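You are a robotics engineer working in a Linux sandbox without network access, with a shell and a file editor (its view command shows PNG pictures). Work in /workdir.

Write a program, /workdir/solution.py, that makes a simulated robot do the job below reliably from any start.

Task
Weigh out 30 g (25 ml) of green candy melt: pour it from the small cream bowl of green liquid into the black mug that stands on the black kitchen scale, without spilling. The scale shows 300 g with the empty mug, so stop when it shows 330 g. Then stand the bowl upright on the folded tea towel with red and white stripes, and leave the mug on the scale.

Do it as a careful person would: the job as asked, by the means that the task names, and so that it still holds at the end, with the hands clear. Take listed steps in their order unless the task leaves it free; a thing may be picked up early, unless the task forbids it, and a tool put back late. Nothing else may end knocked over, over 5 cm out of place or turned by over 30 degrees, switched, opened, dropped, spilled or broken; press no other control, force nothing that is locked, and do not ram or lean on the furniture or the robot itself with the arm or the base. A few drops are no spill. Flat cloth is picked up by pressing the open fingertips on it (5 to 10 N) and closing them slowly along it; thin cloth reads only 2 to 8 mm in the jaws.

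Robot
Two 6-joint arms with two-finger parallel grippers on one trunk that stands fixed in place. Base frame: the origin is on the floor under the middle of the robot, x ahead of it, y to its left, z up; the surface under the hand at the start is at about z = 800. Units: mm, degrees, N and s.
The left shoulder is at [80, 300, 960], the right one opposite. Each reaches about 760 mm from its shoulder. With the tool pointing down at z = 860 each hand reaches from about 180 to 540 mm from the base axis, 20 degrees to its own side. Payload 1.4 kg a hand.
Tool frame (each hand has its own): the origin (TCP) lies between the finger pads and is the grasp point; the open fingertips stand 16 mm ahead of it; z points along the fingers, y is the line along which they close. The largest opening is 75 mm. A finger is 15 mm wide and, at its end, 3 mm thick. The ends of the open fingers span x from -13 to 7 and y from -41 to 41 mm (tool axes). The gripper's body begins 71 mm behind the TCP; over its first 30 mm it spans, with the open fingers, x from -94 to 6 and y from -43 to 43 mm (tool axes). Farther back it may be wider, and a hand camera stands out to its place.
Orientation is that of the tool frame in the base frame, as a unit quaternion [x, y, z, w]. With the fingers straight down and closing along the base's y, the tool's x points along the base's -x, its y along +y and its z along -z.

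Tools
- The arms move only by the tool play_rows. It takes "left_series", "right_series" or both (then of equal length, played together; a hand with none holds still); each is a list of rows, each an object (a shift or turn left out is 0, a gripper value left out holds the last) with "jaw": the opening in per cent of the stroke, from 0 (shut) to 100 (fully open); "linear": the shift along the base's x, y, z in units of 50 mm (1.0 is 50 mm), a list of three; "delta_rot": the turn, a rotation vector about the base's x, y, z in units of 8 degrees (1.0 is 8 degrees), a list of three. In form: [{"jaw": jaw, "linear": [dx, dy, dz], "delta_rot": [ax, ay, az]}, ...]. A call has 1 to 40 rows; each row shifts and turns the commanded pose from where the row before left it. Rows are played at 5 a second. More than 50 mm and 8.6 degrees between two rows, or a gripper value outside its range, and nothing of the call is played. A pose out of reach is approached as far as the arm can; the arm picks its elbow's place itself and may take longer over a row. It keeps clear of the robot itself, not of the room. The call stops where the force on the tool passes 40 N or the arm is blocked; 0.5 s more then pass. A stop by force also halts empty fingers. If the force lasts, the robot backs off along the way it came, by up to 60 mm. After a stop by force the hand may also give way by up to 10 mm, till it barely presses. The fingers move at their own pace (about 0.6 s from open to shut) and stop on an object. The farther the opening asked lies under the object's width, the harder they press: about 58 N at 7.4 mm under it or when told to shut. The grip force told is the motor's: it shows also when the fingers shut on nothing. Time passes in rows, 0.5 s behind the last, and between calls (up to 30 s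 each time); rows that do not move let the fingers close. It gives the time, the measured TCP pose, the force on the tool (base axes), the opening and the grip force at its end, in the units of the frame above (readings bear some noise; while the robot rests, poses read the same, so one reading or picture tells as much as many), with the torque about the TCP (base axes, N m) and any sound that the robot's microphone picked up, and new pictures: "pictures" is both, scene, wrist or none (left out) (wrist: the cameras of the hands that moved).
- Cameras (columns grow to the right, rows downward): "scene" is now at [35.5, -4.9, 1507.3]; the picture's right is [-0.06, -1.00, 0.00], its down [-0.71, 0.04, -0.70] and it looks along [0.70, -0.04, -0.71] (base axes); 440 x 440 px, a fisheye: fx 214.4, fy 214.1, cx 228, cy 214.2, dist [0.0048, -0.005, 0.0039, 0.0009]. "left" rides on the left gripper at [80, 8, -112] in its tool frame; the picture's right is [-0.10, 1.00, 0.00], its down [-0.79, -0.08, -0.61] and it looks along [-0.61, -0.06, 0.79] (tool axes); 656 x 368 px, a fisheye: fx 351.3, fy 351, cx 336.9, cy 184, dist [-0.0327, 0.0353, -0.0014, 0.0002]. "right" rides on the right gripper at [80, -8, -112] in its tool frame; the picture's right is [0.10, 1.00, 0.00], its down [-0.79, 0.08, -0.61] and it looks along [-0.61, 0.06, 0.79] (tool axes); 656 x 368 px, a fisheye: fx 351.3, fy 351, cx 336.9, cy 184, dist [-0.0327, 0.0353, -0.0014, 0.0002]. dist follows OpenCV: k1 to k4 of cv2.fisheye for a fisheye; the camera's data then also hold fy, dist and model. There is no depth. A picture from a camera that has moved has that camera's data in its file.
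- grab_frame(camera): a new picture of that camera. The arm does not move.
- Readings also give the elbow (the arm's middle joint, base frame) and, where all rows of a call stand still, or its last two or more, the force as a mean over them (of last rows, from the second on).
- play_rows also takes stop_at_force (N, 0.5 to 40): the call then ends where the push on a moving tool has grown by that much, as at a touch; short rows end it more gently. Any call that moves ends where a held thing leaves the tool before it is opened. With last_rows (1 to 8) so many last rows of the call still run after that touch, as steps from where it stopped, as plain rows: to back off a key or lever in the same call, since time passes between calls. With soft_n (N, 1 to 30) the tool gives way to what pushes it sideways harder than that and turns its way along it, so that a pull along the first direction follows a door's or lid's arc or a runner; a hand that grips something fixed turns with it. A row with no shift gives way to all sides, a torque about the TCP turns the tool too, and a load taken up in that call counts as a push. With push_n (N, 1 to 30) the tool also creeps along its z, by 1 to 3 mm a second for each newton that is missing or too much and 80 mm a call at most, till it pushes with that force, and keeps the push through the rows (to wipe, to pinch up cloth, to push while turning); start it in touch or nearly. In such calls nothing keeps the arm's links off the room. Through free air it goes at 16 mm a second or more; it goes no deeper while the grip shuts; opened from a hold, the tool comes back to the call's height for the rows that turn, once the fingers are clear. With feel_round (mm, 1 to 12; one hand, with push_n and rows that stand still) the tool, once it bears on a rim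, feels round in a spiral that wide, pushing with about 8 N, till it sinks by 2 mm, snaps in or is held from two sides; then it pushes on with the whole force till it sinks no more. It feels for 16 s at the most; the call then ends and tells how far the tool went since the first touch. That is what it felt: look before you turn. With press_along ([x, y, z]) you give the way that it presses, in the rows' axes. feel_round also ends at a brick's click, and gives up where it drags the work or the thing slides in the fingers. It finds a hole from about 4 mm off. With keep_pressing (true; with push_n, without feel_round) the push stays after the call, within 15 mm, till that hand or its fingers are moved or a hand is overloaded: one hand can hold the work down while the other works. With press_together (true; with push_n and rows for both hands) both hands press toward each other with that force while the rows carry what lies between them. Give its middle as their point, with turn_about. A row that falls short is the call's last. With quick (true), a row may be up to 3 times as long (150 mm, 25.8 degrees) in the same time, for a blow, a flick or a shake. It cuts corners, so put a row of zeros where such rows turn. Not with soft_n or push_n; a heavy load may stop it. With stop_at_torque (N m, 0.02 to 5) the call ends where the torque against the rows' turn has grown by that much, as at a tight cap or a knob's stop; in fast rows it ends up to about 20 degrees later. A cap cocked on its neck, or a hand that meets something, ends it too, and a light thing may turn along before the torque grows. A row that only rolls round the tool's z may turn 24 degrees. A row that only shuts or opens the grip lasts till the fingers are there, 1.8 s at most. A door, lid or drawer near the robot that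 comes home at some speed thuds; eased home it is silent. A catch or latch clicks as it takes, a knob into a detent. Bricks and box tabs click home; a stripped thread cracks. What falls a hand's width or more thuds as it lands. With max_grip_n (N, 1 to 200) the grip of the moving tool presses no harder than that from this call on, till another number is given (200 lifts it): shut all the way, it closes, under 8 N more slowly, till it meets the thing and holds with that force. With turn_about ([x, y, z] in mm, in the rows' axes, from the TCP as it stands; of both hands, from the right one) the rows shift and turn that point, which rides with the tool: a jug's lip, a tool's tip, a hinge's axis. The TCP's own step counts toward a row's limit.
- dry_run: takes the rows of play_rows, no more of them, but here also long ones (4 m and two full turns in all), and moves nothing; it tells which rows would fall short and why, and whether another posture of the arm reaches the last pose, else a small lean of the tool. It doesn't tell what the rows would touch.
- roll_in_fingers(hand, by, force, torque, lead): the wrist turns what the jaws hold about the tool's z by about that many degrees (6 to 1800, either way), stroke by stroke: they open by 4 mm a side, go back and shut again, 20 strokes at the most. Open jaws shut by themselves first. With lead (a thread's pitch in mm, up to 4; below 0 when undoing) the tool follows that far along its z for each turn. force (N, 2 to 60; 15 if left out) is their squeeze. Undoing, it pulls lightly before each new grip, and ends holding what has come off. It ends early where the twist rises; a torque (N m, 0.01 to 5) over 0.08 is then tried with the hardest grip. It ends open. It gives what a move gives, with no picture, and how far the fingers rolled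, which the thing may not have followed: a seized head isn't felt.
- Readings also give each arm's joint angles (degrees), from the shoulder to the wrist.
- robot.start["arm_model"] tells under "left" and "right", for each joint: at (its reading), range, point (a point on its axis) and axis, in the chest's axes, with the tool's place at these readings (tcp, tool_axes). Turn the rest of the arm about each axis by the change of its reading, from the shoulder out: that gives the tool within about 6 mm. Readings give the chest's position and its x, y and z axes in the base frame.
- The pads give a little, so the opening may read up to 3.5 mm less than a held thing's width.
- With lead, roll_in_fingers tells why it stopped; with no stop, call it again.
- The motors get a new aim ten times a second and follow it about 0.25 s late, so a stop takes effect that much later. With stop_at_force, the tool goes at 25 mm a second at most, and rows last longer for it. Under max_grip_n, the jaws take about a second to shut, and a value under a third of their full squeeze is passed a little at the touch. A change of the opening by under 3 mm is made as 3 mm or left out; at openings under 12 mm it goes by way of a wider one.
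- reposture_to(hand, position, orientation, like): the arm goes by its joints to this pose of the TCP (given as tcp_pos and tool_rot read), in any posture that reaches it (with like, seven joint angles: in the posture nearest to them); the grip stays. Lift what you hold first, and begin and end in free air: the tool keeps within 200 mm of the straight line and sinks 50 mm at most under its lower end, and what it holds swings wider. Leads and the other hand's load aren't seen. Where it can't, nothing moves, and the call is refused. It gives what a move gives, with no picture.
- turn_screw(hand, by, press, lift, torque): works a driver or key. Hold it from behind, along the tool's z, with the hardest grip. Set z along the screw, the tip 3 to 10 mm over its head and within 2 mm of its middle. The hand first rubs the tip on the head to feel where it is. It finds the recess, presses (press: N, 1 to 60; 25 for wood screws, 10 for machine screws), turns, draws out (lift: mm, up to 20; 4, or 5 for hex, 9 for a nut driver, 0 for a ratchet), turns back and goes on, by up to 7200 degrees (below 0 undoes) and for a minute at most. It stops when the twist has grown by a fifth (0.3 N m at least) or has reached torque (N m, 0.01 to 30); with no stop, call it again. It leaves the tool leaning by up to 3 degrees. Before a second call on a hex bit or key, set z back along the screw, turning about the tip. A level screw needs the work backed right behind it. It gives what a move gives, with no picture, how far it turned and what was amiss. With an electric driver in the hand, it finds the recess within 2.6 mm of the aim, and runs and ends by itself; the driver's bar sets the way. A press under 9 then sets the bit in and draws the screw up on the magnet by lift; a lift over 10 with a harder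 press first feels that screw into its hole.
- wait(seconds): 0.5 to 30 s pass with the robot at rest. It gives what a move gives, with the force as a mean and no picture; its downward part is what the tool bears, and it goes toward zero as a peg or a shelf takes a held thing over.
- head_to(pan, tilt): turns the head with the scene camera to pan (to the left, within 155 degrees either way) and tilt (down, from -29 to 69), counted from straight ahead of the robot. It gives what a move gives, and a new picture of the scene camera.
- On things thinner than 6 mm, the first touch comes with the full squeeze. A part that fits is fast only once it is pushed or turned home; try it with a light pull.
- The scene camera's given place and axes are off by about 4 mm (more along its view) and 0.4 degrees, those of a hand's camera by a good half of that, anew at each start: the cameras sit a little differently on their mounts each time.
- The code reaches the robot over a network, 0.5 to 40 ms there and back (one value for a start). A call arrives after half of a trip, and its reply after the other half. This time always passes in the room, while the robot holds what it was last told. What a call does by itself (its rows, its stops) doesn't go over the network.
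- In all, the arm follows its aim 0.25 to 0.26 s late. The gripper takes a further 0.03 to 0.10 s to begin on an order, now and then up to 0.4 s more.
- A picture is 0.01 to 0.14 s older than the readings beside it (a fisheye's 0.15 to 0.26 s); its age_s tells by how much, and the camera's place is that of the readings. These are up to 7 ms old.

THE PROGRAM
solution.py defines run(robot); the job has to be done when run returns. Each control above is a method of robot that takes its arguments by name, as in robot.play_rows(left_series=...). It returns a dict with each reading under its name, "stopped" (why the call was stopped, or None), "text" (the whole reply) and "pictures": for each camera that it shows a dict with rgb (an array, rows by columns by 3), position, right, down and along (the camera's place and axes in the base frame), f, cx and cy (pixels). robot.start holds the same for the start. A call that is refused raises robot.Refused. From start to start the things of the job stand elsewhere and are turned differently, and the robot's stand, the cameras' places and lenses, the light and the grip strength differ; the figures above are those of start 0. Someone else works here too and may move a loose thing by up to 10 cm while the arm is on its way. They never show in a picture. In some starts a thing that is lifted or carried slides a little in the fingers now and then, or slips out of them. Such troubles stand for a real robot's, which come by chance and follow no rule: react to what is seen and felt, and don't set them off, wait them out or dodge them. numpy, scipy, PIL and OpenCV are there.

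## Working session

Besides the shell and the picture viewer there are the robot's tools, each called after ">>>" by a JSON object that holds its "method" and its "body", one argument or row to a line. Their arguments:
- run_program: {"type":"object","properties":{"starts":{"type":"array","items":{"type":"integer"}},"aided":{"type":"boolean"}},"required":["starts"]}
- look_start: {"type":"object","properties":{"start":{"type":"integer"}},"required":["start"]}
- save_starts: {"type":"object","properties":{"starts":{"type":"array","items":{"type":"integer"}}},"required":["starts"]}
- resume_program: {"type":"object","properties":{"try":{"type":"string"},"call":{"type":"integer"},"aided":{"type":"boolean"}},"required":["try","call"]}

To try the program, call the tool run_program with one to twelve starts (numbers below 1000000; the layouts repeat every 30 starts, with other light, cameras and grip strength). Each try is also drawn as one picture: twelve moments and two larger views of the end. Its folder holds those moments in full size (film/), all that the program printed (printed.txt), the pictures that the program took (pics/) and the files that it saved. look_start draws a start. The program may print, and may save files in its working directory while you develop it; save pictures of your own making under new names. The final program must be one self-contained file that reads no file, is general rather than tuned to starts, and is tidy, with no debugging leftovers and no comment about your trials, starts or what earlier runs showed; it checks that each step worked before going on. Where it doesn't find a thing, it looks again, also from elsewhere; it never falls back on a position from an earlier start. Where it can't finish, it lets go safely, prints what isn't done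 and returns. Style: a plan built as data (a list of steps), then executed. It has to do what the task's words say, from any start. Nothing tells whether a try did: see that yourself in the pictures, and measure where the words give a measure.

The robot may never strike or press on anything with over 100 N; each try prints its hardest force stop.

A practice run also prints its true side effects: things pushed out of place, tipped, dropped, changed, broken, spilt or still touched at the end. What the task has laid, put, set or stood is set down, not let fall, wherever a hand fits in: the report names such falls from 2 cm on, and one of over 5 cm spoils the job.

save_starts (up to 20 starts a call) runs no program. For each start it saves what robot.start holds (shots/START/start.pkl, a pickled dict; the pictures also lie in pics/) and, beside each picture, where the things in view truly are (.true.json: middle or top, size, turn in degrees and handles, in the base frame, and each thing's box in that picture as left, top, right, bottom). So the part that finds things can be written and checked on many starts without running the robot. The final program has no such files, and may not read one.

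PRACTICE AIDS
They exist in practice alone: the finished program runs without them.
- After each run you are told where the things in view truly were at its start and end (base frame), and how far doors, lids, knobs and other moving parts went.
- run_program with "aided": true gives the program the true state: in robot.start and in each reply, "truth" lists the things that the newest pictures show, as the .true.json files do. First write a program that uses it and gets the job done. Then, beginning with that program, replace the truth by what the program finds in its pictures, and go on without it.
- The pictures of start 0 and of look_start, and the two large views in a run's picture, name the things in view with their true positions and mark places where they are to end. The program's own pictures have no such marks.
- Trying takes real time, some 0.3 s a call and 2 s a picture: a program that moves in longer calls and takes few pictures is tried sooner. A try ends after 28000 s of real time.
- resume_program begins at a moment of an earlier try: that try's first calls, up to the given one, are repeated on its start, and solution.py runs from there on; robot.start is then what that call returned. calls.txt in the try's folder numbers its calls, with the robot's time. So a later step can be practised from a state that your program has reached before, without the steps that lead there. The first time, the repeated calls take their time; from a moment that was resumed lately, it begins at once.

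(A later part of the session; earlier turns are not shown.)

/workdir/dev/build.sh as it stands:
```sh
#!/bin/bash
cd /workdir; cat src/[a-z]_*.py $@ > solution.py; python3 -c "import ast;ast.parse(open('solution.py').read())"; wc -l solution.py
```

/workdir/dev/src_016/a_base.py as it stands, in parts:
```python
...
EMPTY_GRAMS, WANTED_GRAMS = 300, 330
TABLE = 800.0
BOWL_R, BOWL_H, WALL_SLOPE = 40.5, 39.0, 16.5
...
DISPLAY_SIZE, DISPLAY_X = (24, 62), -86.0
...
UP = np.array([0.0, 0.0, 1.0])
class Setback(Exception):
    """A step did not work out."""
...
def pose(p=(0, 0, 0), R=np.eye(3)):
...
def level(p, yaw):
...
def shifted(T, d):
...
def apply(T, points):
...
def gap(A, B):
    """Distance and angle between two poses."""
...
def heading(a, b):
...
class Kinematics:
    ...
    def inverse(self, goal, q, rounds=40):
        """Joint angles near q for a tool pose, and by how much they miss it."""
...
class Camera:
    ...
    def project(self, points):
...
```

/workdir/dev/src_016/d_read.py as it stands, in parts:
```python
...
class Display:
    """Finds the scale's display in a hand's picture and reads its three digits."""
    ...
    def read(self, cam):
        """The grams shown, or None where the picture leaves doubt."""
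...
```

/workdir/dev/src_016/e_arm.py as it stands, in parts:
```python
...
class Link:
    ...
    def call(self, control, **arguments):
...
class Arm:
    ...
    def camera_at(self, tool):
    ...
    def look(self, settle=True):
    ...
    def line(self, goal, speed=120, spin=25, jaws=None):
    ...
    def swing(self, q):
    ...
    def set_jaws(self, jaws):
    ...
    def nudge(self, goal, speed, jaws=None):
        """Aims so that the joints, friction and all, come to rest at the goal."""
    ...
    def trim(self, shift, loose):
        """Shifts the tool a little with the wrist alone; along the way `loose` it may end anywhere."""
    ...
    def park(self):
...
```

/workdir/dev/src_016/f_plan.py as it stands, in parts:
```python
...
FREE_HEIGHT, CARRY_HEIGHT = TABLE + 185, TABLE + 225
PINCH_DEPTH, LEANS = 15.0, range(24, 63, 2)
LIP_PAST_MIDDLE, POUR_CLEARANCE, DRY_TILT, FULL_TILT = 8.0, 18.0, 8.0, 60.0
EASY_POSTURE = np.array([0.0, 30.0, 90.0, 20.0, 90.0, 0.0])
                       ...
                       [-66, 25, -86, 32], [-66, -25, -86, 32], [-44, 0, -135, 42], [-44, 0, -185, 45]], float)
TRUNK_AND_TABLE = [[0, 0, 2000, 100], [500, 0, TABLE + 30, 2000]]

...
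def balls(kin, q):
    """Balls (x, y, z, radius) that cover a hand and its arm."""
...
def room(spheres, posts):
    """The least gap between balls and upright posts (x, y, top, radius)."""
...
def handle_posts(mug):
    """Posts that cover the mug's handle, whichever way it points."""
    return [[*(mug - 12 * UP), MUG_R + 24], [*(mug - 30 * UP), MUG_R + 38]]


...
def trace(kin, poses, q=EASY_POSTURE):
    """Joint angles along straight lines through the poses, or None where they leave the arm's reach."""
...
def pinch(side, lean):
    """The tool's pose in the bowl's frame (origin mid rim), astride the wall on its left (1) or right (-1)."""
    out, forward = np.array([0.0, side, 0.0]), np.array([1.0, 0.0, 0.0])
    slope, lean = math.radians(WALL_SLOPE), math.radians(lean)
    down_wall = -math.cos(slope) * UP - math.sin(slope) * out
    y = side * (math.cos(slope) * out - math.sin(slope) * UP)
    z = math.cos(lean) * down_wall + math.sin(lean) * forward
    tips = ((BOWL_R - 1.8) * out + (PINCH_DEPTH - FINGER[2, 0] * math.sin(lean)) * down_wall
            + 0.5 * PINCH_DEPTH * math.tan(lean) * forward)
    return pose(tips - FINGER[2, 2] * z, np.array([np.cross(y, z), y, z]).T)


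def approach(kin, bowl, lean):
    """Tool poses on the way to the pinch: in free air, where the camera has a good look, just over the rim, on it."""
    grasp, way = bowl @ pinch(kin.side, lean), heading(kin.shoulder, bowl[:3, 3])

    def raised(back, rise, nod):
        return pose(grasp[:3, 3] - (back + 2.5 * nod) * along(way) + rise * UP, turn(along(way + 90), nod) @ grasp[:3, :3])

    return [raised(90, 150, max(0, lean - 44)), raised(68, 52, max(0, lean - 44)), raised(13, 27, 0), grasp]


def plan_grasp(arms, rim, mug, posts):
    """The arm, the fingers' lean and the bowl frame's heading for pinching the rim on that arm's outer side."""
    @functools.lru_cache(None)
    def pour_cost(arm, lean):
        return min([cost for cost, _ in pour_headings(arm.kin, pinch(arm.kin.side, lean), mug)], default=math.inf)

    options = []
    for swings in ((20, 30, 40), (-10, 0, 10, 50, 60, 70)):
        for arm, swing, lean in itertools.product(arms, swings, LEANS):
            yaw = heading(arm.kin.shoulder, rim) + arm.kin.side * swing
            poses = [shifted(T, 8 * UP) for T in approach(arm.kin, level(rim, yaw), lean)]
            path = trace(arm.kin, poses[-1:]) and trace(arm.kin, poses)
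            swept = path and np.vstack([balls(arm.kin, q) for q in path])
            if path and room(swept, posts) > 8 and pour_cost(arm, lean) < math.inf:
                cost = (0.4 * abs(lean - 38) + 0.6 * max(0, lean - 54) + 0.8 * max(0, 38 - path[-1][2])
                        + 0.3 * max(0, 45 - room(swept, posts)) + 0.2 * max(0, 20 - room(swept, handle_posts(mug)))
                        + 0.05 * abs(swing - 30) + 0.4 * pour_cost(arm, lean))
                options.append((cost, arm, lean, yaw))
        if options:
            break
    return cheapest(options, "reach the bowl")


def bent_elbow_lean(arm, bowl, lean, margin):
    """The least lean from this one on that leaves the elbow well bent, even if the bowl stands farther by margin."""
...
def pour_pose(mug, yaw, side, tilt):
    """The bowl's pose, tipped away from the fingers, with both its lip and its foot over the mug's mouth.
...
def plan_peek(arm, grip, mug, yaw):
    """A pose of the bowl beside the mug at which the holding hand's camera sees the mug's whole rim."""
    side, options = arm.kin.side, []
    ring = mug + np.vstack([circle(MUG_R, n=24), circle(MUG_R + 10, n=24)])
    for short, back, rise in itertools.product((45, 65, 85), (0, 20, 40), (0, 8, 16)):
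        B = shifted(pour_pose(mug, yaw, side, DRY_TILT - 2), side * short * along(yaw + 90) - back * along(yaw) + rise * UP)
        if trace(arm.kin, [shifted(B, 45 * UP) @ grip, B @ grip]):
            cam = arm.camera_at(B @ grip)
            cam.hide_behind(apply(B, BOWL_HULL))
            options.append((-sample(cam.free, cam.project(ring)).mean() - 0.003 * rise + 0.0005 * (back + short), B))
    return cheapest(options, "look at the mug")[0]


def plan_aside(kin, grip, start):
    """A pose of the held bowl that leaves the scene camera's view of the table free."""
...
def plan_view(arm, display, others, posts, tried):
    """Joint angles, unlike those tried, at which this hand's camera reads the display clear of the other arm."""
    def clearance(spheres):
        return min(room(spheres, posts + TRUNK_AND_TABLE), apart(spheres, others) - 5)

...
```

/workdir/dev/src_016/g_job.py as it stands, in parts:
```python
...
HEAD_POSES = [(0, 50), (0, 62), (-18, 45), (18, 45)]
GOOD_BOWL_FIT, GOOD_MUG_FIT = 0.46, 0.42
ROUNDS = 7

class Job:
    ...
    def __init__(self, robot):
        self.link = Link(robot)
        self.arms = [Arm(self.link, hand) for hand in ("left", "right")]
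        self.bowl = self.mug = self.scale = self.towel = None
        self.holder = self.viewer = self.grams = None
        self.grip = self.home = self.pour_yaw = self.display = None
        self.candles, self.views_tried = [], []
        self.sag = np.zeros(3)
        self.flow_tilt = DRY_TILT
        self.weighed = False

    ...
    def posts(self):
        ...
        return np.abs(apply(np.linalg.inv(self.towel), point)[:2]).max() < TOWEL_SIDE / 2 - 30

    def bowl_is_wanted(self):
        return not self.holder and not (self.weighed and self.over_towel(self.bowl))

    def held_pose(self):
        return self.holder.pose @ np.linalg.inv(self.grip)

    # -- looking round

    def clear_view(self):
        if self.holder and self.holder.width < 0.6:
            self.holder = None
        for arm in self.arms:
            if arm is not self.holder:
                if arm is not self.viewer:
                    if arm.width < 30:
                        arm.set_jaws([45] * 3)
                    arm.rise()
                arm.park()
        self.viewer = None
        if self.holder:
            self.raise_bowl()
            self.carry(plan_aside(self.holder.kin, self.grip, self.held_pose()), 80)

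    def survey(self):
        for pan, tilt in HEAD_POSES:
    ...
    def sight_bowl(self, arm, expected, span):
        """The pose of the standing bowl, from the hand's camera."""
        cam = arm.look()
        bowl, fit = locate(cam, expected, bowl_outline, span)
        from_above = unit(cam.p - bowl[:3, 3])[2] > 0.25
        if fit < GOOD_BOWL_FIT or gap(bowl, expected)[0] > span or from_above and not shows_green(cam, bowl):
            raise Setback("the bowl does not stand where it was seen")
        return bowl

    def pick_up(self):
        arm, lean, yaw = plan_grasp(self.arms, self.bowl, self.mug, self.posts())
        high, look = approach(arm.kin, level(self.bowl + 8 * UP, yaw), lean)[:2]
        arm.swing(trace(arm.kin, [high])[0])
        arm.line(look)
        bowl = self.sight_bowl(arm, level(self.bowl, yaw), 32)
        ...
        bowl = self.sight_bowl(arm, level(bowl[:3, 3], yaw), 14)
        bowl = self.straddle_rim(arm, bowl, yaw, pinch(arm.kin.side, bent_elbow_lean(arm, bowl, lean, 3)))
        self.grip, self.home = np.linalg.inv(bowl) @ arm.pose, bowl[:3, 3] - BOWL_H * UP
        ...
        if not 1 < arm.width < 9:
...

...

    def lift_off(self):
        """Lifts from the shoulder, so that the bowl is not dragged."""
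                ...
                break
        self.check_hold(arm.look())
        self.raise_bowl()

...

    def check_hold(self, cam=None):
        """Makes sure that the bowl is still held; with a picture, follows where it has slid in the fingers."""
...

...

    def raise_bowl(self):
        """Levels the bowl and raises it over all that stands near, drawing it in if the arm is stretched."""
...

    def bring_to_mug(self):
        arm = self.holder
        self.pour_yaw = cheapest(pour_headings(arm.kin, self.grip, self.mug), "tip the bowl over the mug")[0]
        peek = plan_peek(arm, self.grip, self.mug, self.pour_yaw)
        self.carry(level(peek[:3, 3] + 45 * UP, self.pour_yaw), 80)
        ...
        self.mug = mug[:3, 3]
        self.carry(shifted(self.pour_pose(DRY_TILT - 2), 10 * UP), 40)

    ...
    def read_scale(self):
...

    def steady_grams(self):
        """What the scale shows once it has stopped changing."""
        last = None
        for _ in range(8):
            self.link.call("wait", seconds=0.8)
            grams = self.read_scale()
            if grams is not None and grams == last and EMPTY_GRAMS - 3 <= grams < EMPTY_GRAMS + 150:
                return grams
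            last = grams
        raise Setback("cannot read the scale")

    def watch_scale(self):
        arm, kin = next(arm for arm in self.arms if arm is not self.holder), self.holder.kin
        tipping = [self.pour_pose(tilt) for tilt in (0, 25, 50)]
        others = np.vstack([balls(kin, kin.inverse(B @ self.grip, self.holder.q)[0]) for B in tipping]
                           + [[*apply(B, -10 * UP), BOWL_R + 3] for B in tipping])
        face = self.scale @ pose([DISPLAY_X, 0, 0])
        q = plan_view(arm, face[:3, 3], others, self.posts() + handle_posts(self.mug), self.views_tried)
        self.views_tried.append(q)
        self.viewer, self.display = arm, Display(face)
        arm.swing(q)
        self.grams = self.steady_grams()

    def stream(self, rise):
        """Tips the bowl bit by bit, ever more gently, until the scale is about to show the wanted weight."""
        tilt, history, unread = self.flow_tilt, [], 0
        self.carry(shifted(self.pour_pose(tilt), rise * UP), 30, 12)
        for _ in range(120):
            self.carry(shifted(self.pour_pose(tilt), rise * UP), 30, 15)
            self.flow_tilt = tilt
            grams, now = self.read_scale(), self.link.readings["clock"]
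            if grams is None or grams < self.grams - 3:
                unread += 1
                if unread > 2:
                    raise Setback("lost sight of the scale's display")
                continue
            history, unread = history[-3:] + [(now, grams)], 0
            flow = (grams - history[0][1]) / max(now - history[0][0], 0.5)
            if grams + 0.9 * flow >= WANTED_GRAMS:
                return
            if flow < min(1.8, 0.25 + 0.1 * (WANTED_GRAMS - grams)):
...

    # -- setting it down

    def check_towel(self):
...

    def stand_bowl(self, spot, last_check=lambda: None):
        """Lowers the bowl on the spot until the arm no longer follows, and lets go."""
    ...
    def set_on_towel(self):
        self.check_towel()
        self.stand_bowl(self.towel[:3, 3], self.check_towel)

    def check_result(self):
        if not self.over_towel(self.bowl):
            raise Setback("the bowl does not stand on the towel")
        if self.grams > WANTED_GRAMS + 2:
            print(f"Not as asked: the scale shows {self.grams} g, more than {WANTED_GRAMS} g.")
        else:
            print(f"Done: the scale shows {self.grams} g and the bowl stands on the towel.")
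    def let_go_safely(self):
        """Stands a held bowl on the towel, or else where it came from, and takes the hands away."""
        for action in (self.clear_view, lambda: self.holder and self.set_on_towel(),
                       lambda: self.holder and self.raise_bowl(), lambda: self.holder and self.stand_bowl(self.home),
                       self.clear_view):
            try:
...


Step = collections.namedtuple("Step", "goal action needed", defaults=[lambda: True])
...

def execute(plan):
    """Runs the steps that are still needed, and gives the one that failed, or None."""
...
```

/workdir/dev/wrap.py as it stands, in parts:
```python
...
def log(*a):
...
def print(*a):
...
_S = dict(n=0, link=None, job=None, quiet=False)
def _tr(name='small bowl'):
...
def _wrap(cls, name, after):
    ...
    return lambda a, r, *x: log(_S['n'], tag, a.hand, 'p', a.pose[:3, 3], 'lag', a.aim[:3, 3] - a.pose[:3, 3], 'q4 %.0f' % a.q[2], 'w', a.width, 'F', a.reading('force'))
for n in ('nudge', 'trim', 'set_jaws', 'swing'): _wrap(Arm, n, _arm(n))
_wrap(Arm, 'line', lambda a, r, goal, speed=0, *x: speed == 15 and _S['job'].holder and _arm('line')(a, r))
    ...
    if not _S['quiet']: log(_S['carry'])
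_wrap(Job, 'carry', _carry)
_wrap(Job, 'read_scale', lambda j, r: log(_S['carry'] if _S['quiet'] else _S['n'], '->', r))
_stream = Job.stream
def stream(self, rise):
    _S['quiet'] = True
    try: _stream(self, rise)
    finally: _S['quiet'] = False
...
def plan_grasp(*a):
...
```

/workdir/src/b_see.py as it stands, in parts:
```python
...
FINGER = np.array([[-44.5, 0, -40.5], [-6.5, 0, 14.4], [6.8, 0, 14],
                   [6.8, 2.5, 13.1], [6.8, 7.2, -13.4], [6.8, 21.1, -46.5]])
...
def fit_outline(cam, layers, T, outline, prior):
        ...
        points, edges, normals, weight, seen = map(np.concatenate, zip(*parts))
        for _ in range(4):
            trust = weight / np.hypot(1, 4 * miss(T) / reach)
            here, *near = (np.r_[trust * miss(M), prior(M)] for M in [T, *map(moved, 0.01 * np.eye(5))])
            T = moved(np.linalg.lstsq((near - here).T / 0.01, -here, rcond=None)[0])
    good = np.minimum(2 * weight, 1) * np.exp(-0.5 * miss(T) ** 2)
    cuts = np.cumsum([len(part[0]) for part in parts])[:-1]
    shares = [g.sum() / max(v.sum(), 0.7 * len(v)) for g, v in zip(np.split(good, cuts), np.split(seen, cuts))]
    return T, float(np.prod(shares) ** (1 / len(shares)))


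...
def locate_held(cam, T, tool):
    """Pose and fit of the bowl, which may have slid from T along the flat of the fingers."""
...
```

```bash
cd /workdir; python3 - <<'E'
s=open('/workdir/src/f_plan.py').read()
s=s.replace("PINCH_DEPTH, LEANS = 15.0, range(24, 63, 2)","LEANS = range(24, 63, 2)")
s=s.replace('''    slope, lean = math.radians(WALL_SLOPE), math.radians(lean)
''','''    depth, slope, lean = np.interp(lean, [40, 62], [18, 15]), math.radians(WALL_SLOPE), math.radians(lean)
''')
s=s.replace('''    tips = ((BOWL_R - 1.8) * out + (PINCH_DEPTH - FINGER[2, 0] * math.sin(lean)) * down_wall
            + 0.5 * PINCH_DEPTH * math.tan(lean) * forward)
    return pose(tips - FINGER[2, 2] * z, np.array([np.cross(y, z), y, z]).T)
''','''    tips = ((BOWL_R - 2.2) * out + (depth - FINGER[2, 0] * math.sin(lean)) * down_wall
            + min(0.5 * depth * math.tan(lean), 8) * forward)
    return pose(tips - FINGER[2, 2] * z, np.array([np.cross(y, z), y, z]).T)


def pinch_depth(grip):
    """How far below the rim the fingertips reach."""
    return -apply(grip, FINGER[1:3])[:, 2].min()
''')
s=s.replace('''    return [raised(90, 150, max(0, lean - 44)), raised(68, 52, max(0, lean - 44)), raised(13, 27, 0), grasp]''',
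'''    nod = 0.75 * max(0, lean - 28)
    return [raised(80, 150, nod), raised(58, 55, nod), raised(13, 30, 0), grasp]''')
s=s.replace('''            if path and room(swept, posts) > 8 and pour_cost(arm, lean) < math.inf:
                cost = (0.4 * abs(lean - 38) + 0.6 * max(0, lean - 54) + 0.8 * max(0, 38 - path[-1][2])
''','''            if path and room(swept, posts + [TRUNK]) > 8 and pour_cost(arm, lean) < math.inf:
                cost = (0.4 * abs(lean - 38) + 0.6 * max(0, lean - 54) + 0.8 * max(0, 38 - path[-1][2])
                        + 0.4 * max(0, max(q[2] for q in path) - 150)
''')
s=s.replace("TRUNK_AND_TABLE = [[0, 0, 2000, 100], [500, 0, TABLE + 30, 2000]]","TRUNK, TABLE_THINGS = [0, 0, 2000, 100], [500, 0, TABLE + 30, 2000]").replace("posts + TRUNK_AND_TABLE","posts + [TRUNK, TABLE_THINGS]")
open('/workdir/src/f_plan.py','w').write(s)

s=open('/workdir/src/g_job.py').read()
def sub(a,b):
    global s
    assert s.count(a)==1,(s.count(a),a); s=s.replace(a,b)
sub("GOOD_BOWL_FIT, GOOD_MUG_FIT = 0.46, 0.42\nROUNDS = 7","""GOOD_BOWL_FIT, GOOD_HELD_FIT, GOOD_MUG_FIT = 0.38, 0.45, 0.42
FIRM_DEPTH, LOOSE_DEPTH = 13.0, 9.5
STREAM_GRAMS = 4  # what the scale shows too much while the melt runs in
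ROUNDS = 8""")
sub("self.grip = self.home = self.pour_yaw = self.display = None","self.grip = self.grip_width = self.home = self.pour_yaw = self.display = None")
sub('''    # -- looking round

    def clear_view(self):
''','''    def has_slid(self):
        return abs(self.holder.width - self.grip_width) > 0.15

    def hold_is_loose(self):
        return self.holder and not self.weighed and pinch_depth(self.grip) < LOOSE_DEPTH

    # -- looking round

    def park_free_hands(self):
''')
sub('''        self.viewer = None
        if self.holder:
            self.raise_bowl()
            self.carry(plan_aside(self.holder.kin, self.grip, self.held_pose()), 80)
''','''        self.viewer = None

    def hold_aside(self):
        self.raise_bowl()
        self.carry(plan_aside(self.holder.kin, self.grip, self.held_pose()), 80)
''')
a=s.index("        bowl = self.straddle_rim(arm"); b=s.index("    def lift_off")
s=s[:a]+'''        grip = pinch(arm.kin.side, bent_elbow_lean(arm, bowl, lean, 3))
        for _ in range(3):
            bowl = self.straddle_rim(arm, bowl, yaw, grip)
            if self.shut_on_rim(arm, bowl):
                return self.lift_off()
        raise Setback("the fingers did not get a firm hold of the bowl's wall")

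    def straddle_rim(self, arm, bowl, yaw, grip):
        """Brings the open fingers astride the rim, and gives the bowl's pose as last seen."""
        arm.nudge(shifted(bowl @ grip, 1.5 * UP), 25)
        for tries in range(10):
            bowl = self.sight_bowl(arm, level(bowl[:3, 3], yaw), 12)
            shift = (bowl @ grip)[:3, 3] - arm.pose[:3, 3]
            ahead, across, up = shift @ bowl[:3, :3]
            slack = 1 + 0.1 * max(0, tries - 2)
            if abs(across) < 2.3 * slack and -1.8 * slack < up < 3.5 * slack and abs(ahead) < 6:
                return bowl
            if abs(ahead + 0.7 * up) > 5:
                arm.nudge(bowl @ grip, 15)
            else:
                arm.trim(0.8 * shift, bowl[:3, 0])
        raise Setback("the fingers did not get astride the rim")

    def shut_on_rim(self, arm, bowl):
        """Shuts the fingers slowly, and opens them again unless they have the wall deep between them."""
        arm.set_jaws([38, 31, 24, 17, 10, 0, 0, 0, 0])
        held, fit = locate_held(arm.look(), bowl, arm.pose)
        grip = np.linalg.inv(held if fit > GOOD_HELD_FIT else bowl) @ arm.pose
        if 1.5 < arm.width < 12 and pinch_depth(grip) > FIRM_DEPTH:
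            self.holder, self.grip, self.grip_width = arm, grip, arm.width
            self.home, self.sag = bowl[:3, 3] - BOWL_H * UP, np.zeros(3)
            return True
        arm.set_jaws([12, 20, 28, 36, 45, 45])
        return False

'''+s[b:]
sub("        self.check_hold(arm.look())\n        self.raise_bowl()","        self.follow_bowl()\n        self.raise_bowl()")
a=s.index("    def check_hold"); b=s.index("    def raise_bowl")
s=s[:a]+'''    def check_hold(self):
        if self.holder.width < 0.6:
            raise Setback("the bowl has slipped out of the fingers")

    def follow_bowl(self):
        """Looks where the bowl now sits in the fingers, and gives the picture."""
        arm = self.holder
        cam = arm.look()
        self.check_hold()
        bowl, fit = locate_held(cam, self.held_pose(), arm.pose)
        if fit > GOOD_HELD_FIT:
            self.grip = np.linalg.inv(bowl) @ arm.pose
        self.grip_width = arm.width
        return cam

    def check_firm(self):
        if self.has_slid():
            self.follow_bowl()
        if self.hold_is_loose():
            raise Setback("the bowl is sliding out of the fingers")

    def steer(self, bowl, speed, spin=20):
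        """Takes the held bowl to a pose, and learns how far the arm falls short for the next move."""
        goal = bowl @ self.grip
        if gap(self.holder.pose, goal)[0] > 100:
            self.sag = 8 * UP
        self.holder.line(shifted(goal, self.sag), speed, spin)
        self.check_hold()
        miss = goal[:3, 3] - self.holder.pose[:3, 3]
        if np.linalg.norm(miss) > 3:
            self.sag = np.clip(self.sag + 0.6 * miss, -30, 30)

    def carry(self, bowl, speed, spin=20):
        if self.has_slid():
            self.follow_bowl()
        self.steer(bowl, speed, spin)

'''+s[b:]
sub('''        arm = self.holder
        self.pour_yaw = cheapest''','''        arm = self.holder
        self.check_firm()
        self.pour_yaw = cheapest''')
sub('''        cam = arm.look()
        self.check_hold(cam)
        cam.hide''','''        cam = self.follow_bowl()
        self.check_firm()
        cam.hide''')
sub('''        self.carry(shifted(self.pour_pose(DRY_TILT - 2), 10 * UP), 40)''','''        self.carry(shifted(self.pour_pose(PEEK_TILT), 10 * UP), 40)''')
a=s.index("    def steady_grams"); b=s.index("    # -- setting it down")
s=s[:a]+'''    def steady_grams(self):
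        """What the scale shows once it has stopped changing, or None where it can't be read."""
        last = None
        for _ in range(5):
            self.link.call("wait", seconds=1.0)
            grams = self.read_scale()
            if grams is not None and grams == last and EMPTY_GRAMS - 3 <= grams < EMPTY_GRAMS + 150:
                return grams
            last = grams
        return None

    def change_view(self):
        """Brings the free hand's camera to a new place over the display."""
        arm, kin = next(arm for arm in self.arms if arm is not self.holder), self.holder.kin
        tipping = [self.pour_pose(tilt) for tilt in (0, 25, 50)]
        others = np.vstack([balls(kin, kin.inverse(B @ self.grip, self.holder.q)[0]) for B in tipping]
                           + [[*apply(B, -10 * UP), BOWL_R + 3] for B in tipping])
        if self.viewer:
            arm.park()
        face = self.scale @ pose([DISPLAY_X, 0, 0])
        q = plan_view(arm, face[:3, 3], others, self.posts() + handle_posts(self.mug), self.bad_views)
        self.viewer, self.display = arm, Display(face)
        arm.swing(q)

    def weigh(self):
        """Reads the resting scale, from other places where glare or an arm is in the way."""
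        for tries in range(4):
            if tries or not self.viewer:
                self.change_view()
            self.grams = self.steady_grams()
            if self.grams is not None:
                return
            self.bad_views.append(self.viewer.q_aim)
        raise Setback("cannot read the scale")

    def stream(self, rise):
        """Tips the bowl bit by bit, ever more gently, until the scale is about to show the wanted weight."""
        tilt, history, unread = self.flow_tilt, [], 0
        self.steer(shifted(self.pour_pose(tilt), rise * UP), 30, 12)
        while not self.has_slid():
            self.steer(shifted(self.pour_pose(tilt), rise * UP), 30, 15)
            self.flow_tilt = tilt
            grams, now = self.read_scale(), self.link.readings["clock"]
            if grams is None or grams < self.grams - 3:
                unread += 1
                if unread > 1:
                    self.bad_views.append(self.viewer.q_aim)
                    return self.stop_stream(rise), self.change_view()
                continue
            history, unread = history[-3:] + [(now, grams)], 0
            flow = (grams - history[0][1]) / max(now - history[0][0], 0.5)
            missing = WANTED_GRAMS + STREAM_GRAMS - grams
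            if missing <= 0.9 * flow or missing <= 0:
                return
            if flow < min(1.8, 0.3 + 0.1 * missing):
                if tilt >= FULL_TILT and flow <= 0:
                    raise Setback("no more runs out of the bowl")
                tilt = min(FULL_TILT, tilt + (1.5 if grams <= EMPTY_GRAMS else 0.7))

    def stop_stream(self, rise):
        self.steer(shifted(self.pour_pose(max(0, self.flow_tilt - 14)), (4 + rise) * UP), 60, 25)
        self.link.call("wait", seconds=3.0)

    def pour(self):
        for tries in range(8):
            if self.grams >= WANTED_GRAMS - 1:
                break
            self.check_firm()
            try:
                self.stream(rise=min(2 * tries, 6))
            finally:
                self.flow_tilt = max(DRY_TILT, self.flow_tilt - 2)
                self.stop_stream(min(2 * tries, 6))
            self.weigh()
        self.carry(shifted(self.pour_pose(0), 25 * UP), 40, 12)
        self.weigh()
        if self.grams < WANTED_GRAMS - 1:
            raise Setback(f"the scale shows only {self.grams} g")
        self.weighed = True

'''+s[b:]
s=s.replace("self.views_tried = [], []","self.bad_views = [], []")
sub("        self.check_hold(arm.look())\n        yaw","        self.follow_bowl()\n        yaw")
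sub('''        self.check_towel()
        self.stand_bowl(self.towel[:3, 3], self.check_towel)
''','''        self.check_towel()
        self.stand_bowl(self.towel[:3, 3], self.check_towel)

    def put_down_to_regrip(self):
        self.raise_bowl()
        self.set_on_towel()
        self.park_free_hands()
        self.flow_tilt = max(DRY_TILT, self.flow_tilt - 6)
''')
sub('''        for action in (self.clear_view, lambda: self.holder and self.set_on_towel(),
                       lambda: self.holder and self.raise_bowl(), lambda: self.holder and self.stand_bowl(self.home),
                       self.clear_view):''','''        for action in (self.park_free_hands, lambda: self.holder and self.set_on_towel(),
                       lambda: self.holder and self.raise_bowl(), lambda: self.holder and self.stand_bowl(self.home),
                       self.park_free_hands):''')
a=s.index("    return [\n        Step("); b=s.index("def execute")
s=s[:a]+'''    def holding():
        return job.holder

    return [
        Step("take the free hands out of the way", job.park_free_hands),
        Step("put the sliding bowl down for a new hold", job.put_down_to_regrip, job.hold_is_loose),
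        Step("hold the bowl out of the view", job.hold_aside, holding),
        Step("find the bowl, the scale, the mug and the towel", job.survey),
        Step("pick up the bowl", job.pick_up, job.bowl_is_wanted),
        Step("bring the bowl over the mug", job.bring_to_mug, unweighed),
        Step("read the scale", job.weigh, unweighed),
        Step(f"pour until the scale shows {WANTED_GRAMS} g", job.pour, unweighed),
        Step("take the watching hand away", job.park_free_hands),
        Step("stand the bowl on the towel", job.set_on_towel, holding),
        Step("take the hands away", job.park_free_hands),
        Step("look at the result", job.survey),
        Step("check the result", job.check_result),
    ]


'''+s[b:]
open('/workdir/src/g_job.py','w').write(s)
s=open('/workdir/src/f_plan.py').read()
s=s.replace("LIP_PAST_MIDDLE, POUR_CLEARANCE, DRY_TILT, FULL_TILT = 8.0, 18.0, 8.0, 60.0","LIP_PAST_MIDDLE, POUR_CLEARANCE = 8.0, 18.0\nPEEK_TILT, DRY_TILT, FULL_TILT = 3.0, 8.0, 60.0").replace("DRY_TILT - 2","PEEK_TILT")
open('/workdir/src/f_plan.py','w').write(s)
E
cat dev/t11.py
```

```text
exec(open('/workdir/dev/u2.py').read())
import time
for s in map(int,sys.argv[1:]):
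    st=shot(s); j=Job(Fake(st)); bowl,mug,towel=world(s); j.mug=mug; j.scale=pose(mug+[-18,-1,-95]); j.candles=[[mug[0]+295,mug[1]-39,950,38],[mug[0]+456,mug[1]+264,988,38]]
    t0=time.time(); posts=j.posts()
    try:
        arm,lean,yaw=plan_grasp(j.arms,bowl,mug,posts); posts=posts+handle_posts(mug); t1=time.time(); kin=arm.kin
        grip=pinch(kin.side,lean); py=cheapest(pour_headings(kin,grip,mug),'tip')[0]; peek=plan_peek(arm,grip,mug,py)
        cam=arm.camera_at(peek@grip); cam.hide_behind(apply(peek,BOWL_HULL)); vis=sample(cam.free,cam.project(mug+circle(39))).mean()
        back=np.clip(np.linalg.norm((bowl-kin.shoulder)[:2])-520,0,65); up=level([*(bowl-back*along(heading(kin.shoulder,bowl)))[:2],CARRY_HEIGHT],yaw)
        sy=plan_set_down(kin,grip,towel,posts)
        way=([B@grip for B in (level(bowl+40*UP,yaw),shifted(up,8*UP),level(peek[:3,3]+45*UP,py),peek,pour_pose(mug,py,kin.side,0),shifted(pour_pose(mug,py,kin.side,0),25*UP),level([*towel[:2],995],sy))]); path=trace(kin,way)
        if not path: print('   seg',[i for i in range(len(way)-1) if not trace(kin,way[i:i+2])],[i for i in range(len(way)) if not trace(kin,way[i:i+1])])
        v=[a for a in j.arms if a is not arm][0]; v.q_aim=v.kin.inverse(pose([300,400*v.kin.side,1000],pointing_down(15*v.kin.side,15)),EASY_POSTURE)[0]
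        tipping=[pour_pose(mug,py,kin.side,t) for t in (0,25,50)]; q0=trace(kin,[tipping[0]@grip])[0]
        others=np.vstack([balls(kin,kin.inverse(B@grip,q0)[0]) for B in tipping]+[[*apply(B,-10*UP),43] for B in tipping])
        disp=mug+[-104,-1,-95]; t2=time.time(); q=plan_view(v,disp,others,posts,[]); c=v.camera_at(v.kin.forward(q)).p-disp
        asd=[plan_aside(kin,grip,B)[:2,3].round() for B in (up,level([*peek[:2,3],CARRY_HEIGHT],py),level([*towel[:2],CARRY_HEIGHT],sy))]
        qp=kin.inverse(pose([300,400*kin.side,1000],pointing_down(15*kin.side,15)),EASY_POSTURE)[0]; qh=trace(kin,[approach(kin,level(bowl+8*UP,yaw),lean)[0]])[0]
        print(s,arm.hand,lean,'sw %.0f pour %.0f set %.0f'%(yaw-heading(kin.shoulder,bowl),py-heading(kin.shoulder,mug),sy-heading(kin.shoulder,towel)),'vis %.2f'%vis,'path',path and '%.0f'%min(room(balls(kin,q),posts) for q in path),
              'swing %.0f'%min(room(balls(kin,q),posts) for q in np.linspace(qp,qh,12)),'set %.0f'%room(balls(kin,trace(kin,[level(towel+39*UP,sy)@grip])[0]),posts),'view %.0f %.0f'%(np.linalg.norm(c),np.degrees(np.arcsin(unit(c)[2]))),q.round().astype(int),'t %.1f %.1f'%(t1-t0,time.time()-t2))
    except Setback as e: print(s,'FAIL',e)
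```

```bash
cd /workdir; python3 - <<'E'
s=open('/workdir/src/g_job.py').read()
def sub(a,b):
    global s
    assert s.count(a)==1,(s.count(a),a); s=s.replace(a,b)
sub('''                    self.bad_views.append(self.viewer.q_aim)
                    return self.stop_stream(rise), self.change_view()
''','''                    return self.give_up_view()
''')
sub('''        for tries in range(4):
            if tries or not self.viewer:
                self.change_view()
            self.grams = self.steady_grams()
            if self.grams is not None:
                return
            self.bad_views.append(self.viewer.q_aim)
''','''        for _ in range(4):
            if self.display is None:
                self.change_view()
            grams = self.steady_grams()
            if grams is not None:
                self.grams = grams
                return
            self.give_up_view()
''')
sub('''    def weigh(self):''','''    def give_up_view(self):
        self.bad_views.append(self.viewer.q_aim)
        self.display = None

    def weigh(self):''')
sub("        self.viewer = None\n\n    def hold_aside","        self.viewer = self.display = None\n\n    def hold_aside")
sub('''        self.raise_bowl()
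        self.set_on_towel()
        self.park_free_hands()
        self.flow_tilt = max(DRY_TILT, self.flow_tilt - 6)
''','''        self.set_on_towel()
        self.park_free_hands()
        self.survey()
        self.flow_tilt = max(DRY_TILT, self.flow_tilt - 8)
''')
l='''        Step("put the sliding bowl down for a new hold", job.put_down_to_regrip, job.hold_is_loose),\n'''
sub(l,'')
sub('''        Step("pick up the bowl"''',l+'''        Step("pick up the bowl"''')
open('/workdir/src/g_job.py','w').write(s)

s=open('/workdir/dev/wrap.py').read()
sub("for n in ('nudge'","""_lh = locate_held
def locate_held(cam, T, tool):
    M, s = _lh(cam, T, tool); B = np.linalg.inv(M) @ tool
    pickle.dump(dict(cam=cam.__dict__, T=T, M=M, outline='bowl_outline', span=0, tool=tool, s=s), open(f"fit{_S['n']:03d}h.pkl", 'wb'))
    w = min(_S['link'].readings[h + '_width'] for h in ('left', 'right'))
    log(_S['n'], 't%.0f HELD fit %.2f w %.1f depth %.1f lean %.1f slope %.1f tilt %.1f' % (_S['link'].readings['clock'], s, w, pinch_depth(B), np.degrees(np.arctan2(-B[2, 0], -B[2, 2])), np.degrees(np.arcsin(abs(B[2, 1]))), np.degrees(np.arccos(M[2, 2]))), 'd', M[:3, 3] - T[:3, 3], _tr())
    return M, s
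for n in ('nudge'""")
sub("_wrap(Job, 'carry', _carry)","_wrap(Job, 'steer', _carry)")
sub("    try: _stream(self, rise)","    try: return _stream(self, rise)")
open('/workdir/dev/wrap.py','w').write(s)

s=open('/workdir/dev/t11.py').read()
sub("        print(s,arm.hand,lean,","""        px=[arm.camera_at(T).project(bowl-15*UP)[1].round() for T in approach(kin,level(bowl+8*UP,yaw),lean)[1:2]]; q4=trace(kin,[level(bowl,yaw)@grip]); q4=q4 and q4[0][2].round()
        a2,l2,y2=plan_grasp(j.arms,towel+39*UP,mug,j.posts()); p2=trace(a2.kin,approach(a2.kin,level(towel+39*UP,y2),l2))
        print(s,'px',px[0],'q4',q4,'regrip',a2.hand,l2,'%.0f %.0f'%(y2-heading(a2.kin.shoulder,towel),max(q[2] for q in p2)),'|',arm.hand,lean,""")
open('/workdir/dev/t11.py','w').write(s)
E
(python3 dev/t11.py $(seq 0 14) > v/a.txt &  python3 dev/t11.py $(seq 15 29) > v/b.txt; wait); cat v/a.txt v/b.txt | cut -c1-190
```

```text
0 px 109.0 q4 37.0 regrip right 38 -30 115 | left 56 sw 30 pour 10 set 0 vis 1.00 path 51 swing 198 set 160 view 260 75 [ -6  -3 129  57  58  66] t 1.2 4.8
1 px 98.0 q4 40.0 regrip right 38 -30 103 | left 48 sw 30 pour 10 set 10 vis 1.00 path 50 swing 210 set 211 view 260 65 [ -7  -7 133  51  57  50] t 1.4 4.9
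2 px 98.0 q4 63.0 regrip right 38 -30 131 | right 38 sw -30 pour -10 set -20 vis 1.00 path 49 swing 98 set 111 view 260 55 [55 31 93 24 63 87] t 2.8 4.4
3 px 102.0 q4 42.0 regrip right 38 -30 114 | right 48 sw -30 pour -10 set -20 vis 1.00 path 50 swing 109 set 104 view 260 55 [ 51  21 110  14  69  96] t 2.1 4.5
4 px 107.0 q4 41.0 regrip left 38 30 149 | left 56 sw 30 pour 10 set -20 vis 1.00 path 51 swing 179 set 175 view 230 65 [ 60  -4 137  20 110 -89] t 1.0 4.8
5 px 84.0 q4 72.0 regrip right 38 -30 121 | right 38 sw -40 pour -10 set -20 vis 1.00 path 23 swing 75 set 66 view 260 55 [45 28 99 19 65 91] t 2.2 4.5
6 px 102.0 q4 39.0 regrip right 38 -30 141 | right 44 sw -30 pour -10 set -40 vis 1.00 path 50 swing 105 set 60 view 260 55 [ 55  28  99  16  71 100] t 1.4 4.2
7 px 111.0 q4 41.0 regrip left 38 30 142 | left 58 sw 30 pour 10 set -10 vis 1.00 path 51 swing 173 set 262 view 230 55 [ 29  -8 137  22  82  86] t 0.9 3.7
8 px 94.0 q4 69.0 regrip right 38 -30 101 | right 38 sw -30 pour -10 set -20 vis 1.00 path 40 swing 73 set 125 view 260 55 [46 28 99 20 66 92] t 3.3 4.5
9 px 88.0 q4 67.0 regrip right 38 -30 140 | right 38 sw -40 pour -10 set -50 vis 1.00 path 45 swing 100 set 57 view 260 55 [55 31 95 23 63 87] t 2.7 4.4
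10 px 89.0 q4 54.0 regrip right 38 -30 136 | right 38 sw -40 pour -10 set -20 vis 1.00 path 49 swing 89 set 98 view 260 55 [ 60  24 107  12  74 104] t 2.3 4.8
11 px 93.0 q4 40.0 regrip right 38 -30 126 | left 44 sw 40 pour 10 set 20 vis 1.00 path 50 swing 193 set 139 view 260 65 [-21   1 138  52  46  63] t 2.2 5.7
12 px 116.0 q4 36.0 regrip right 38 -30 104 | left 62 sw 30 pour 10 set -10 vis 1.00 path 52 swing 169 set 145 view 230 65 [  3  -6 147  17  55  96] t 0.8 4.8
13 px 103.0 q4 42.0 regrip right 38 -30 73 | left 48 sw 30 pour 10 set 20 vis 1.00 path 43 swing 152 set 234 view 230 65 [ 56   0 142  10 120 -97] t 1.9 4.6
14 px 97.0 q4 40.0 regrip right 38 -30 93 | left 40 sw 30 pour 10 set 10 vis 1.00 path 49 swing 220 set 267 view 260 65 [-16  -3 135  52  50  54] t 2.1 5.0
15 px 101.0 q4 50.0 regrip right 38 -30 126 | left 44 sw 30 pour 10 set 10 vis 1.00 path 50 swing 179 set 189 view 260 65 [-33  -4 138  65  54  32] t 3.1 5.0
16 px 91.0 q4 41.0 regrip right 38 -30 110 | left 42 sw 40 pour 10 set 20 vis 1.00 path 49 swing 192 set 128 view 230 65 [ 54 -14 146  19 107 -95] t 1.5 4.7
17 px 93.0 q4 74.0 regrip right 38 -30 124 | right 38 sw -30 pour -10 set -20 vis 1.00 path 49 swing 94 set 127 view 260 55 [ 60  24 107  12  74 104] t 3.3 4.3
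18 px 86.0 q4 56.0 regrip right 38 -30 103 | right 38 sw -40 pour -10 set -20 vis 1.00 path 34 swing 91 set 108 view 260 55 [45 28 99 19 66 91] t 1.9 4.5
19 px 89.0 q4 68.0 regrip right 38 -30 100 | right 38 sw -40 pour -10 set -20 vis 1.00 path 31 swing 78 set 131 view 260 55 [46 28 99 20 66 92] t 2.4 4.5
20 px 107.0 q4 38.0 regrip right 38 -30 99 | right 56 sw -40 pour -10 set -30 vis 1.00 path 27 swing 86 set 56 view 230 65 [  63   29   96   25  104 -100] t 1.0 4.2
21 px 105.0 q4 42.0 regrip right 38 -30 95 | left 48 sw 30 pour 10 set -10 vis 1.00 path 50 swing 171 set 258 view 260 65 [-15  -3 136  52  50  55] t 2.5 4.9
22 px 96.0 q4 53.0 regrip right 38 -30 105 | left 40 sw 30 pour 10 set 20 vis 1.00 path 49 swing 168 set 213 view 260 65 [-16  -3 135  52  50  54] t 3.4 5.1
23 px 98.0 q4 40.0 regrip left 38 30 145 | left 46 sw 30 pour 10 set 10 vis 1.00 path 50 swing 196 set 174 view 230 65 [ 60  -4 137  20 109 -89] t 1.3 4.8
24 px 101.0 q4 41.0 regrip right 38 -30 108 | left 46 sw 30 pour 10 set -10 vis 1.00 path 50 swing 194 set 165 view 260 65 [ -8  -5 143  40  45  81] t 1.5 5.3
25 px 99.0 q4 40.0 regrip right 38 -30 123 | right 48 sw -40 pour -10 set -20 vis 1.00 path 50 swing 99 set 97 view 260 55 [ 51  21 110  14  69  96] t 1.6 4.9
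26 px 94.0 q4 60.0 regrip right 38 -30 109 | right 38 sw -30 pour -10 set -20 vis 1.00 path 49 swing 95 set 116 view 260 55 [ 45  14 118  14  66  91] t 3.9 4.5
27 px 99.0 q4 51.0 regrip right 38 -30 108 | left 40 sw 30 pour 10 set 20 vis 1.00 path 49 swing 232 set 194 view 260 65 [-15  -3 136  52  50  54] t 2.4 5.1
28 px 103.0 q4 39.0 regrip right 38 -30 106 | right 48 sw -30 pour -10 set -20 vis 1.00 path 50 swing 97 set 136 view 260 55 [50 35 88 22 68 96] t 1.5 4.2
29 px 100.0 q4 57.0 regrip right 38 -30 123 | left 40 sw 30 pour 10 set 20 vis 1.00 path 49 swing 239 set 132 view 260 65 [ -7  -7 133  51  57  50] t 2.5 5.1
```

```bash
cd /workdir; dev/build.sh dev/wrap.py
```

```text
1408 solution.py
```

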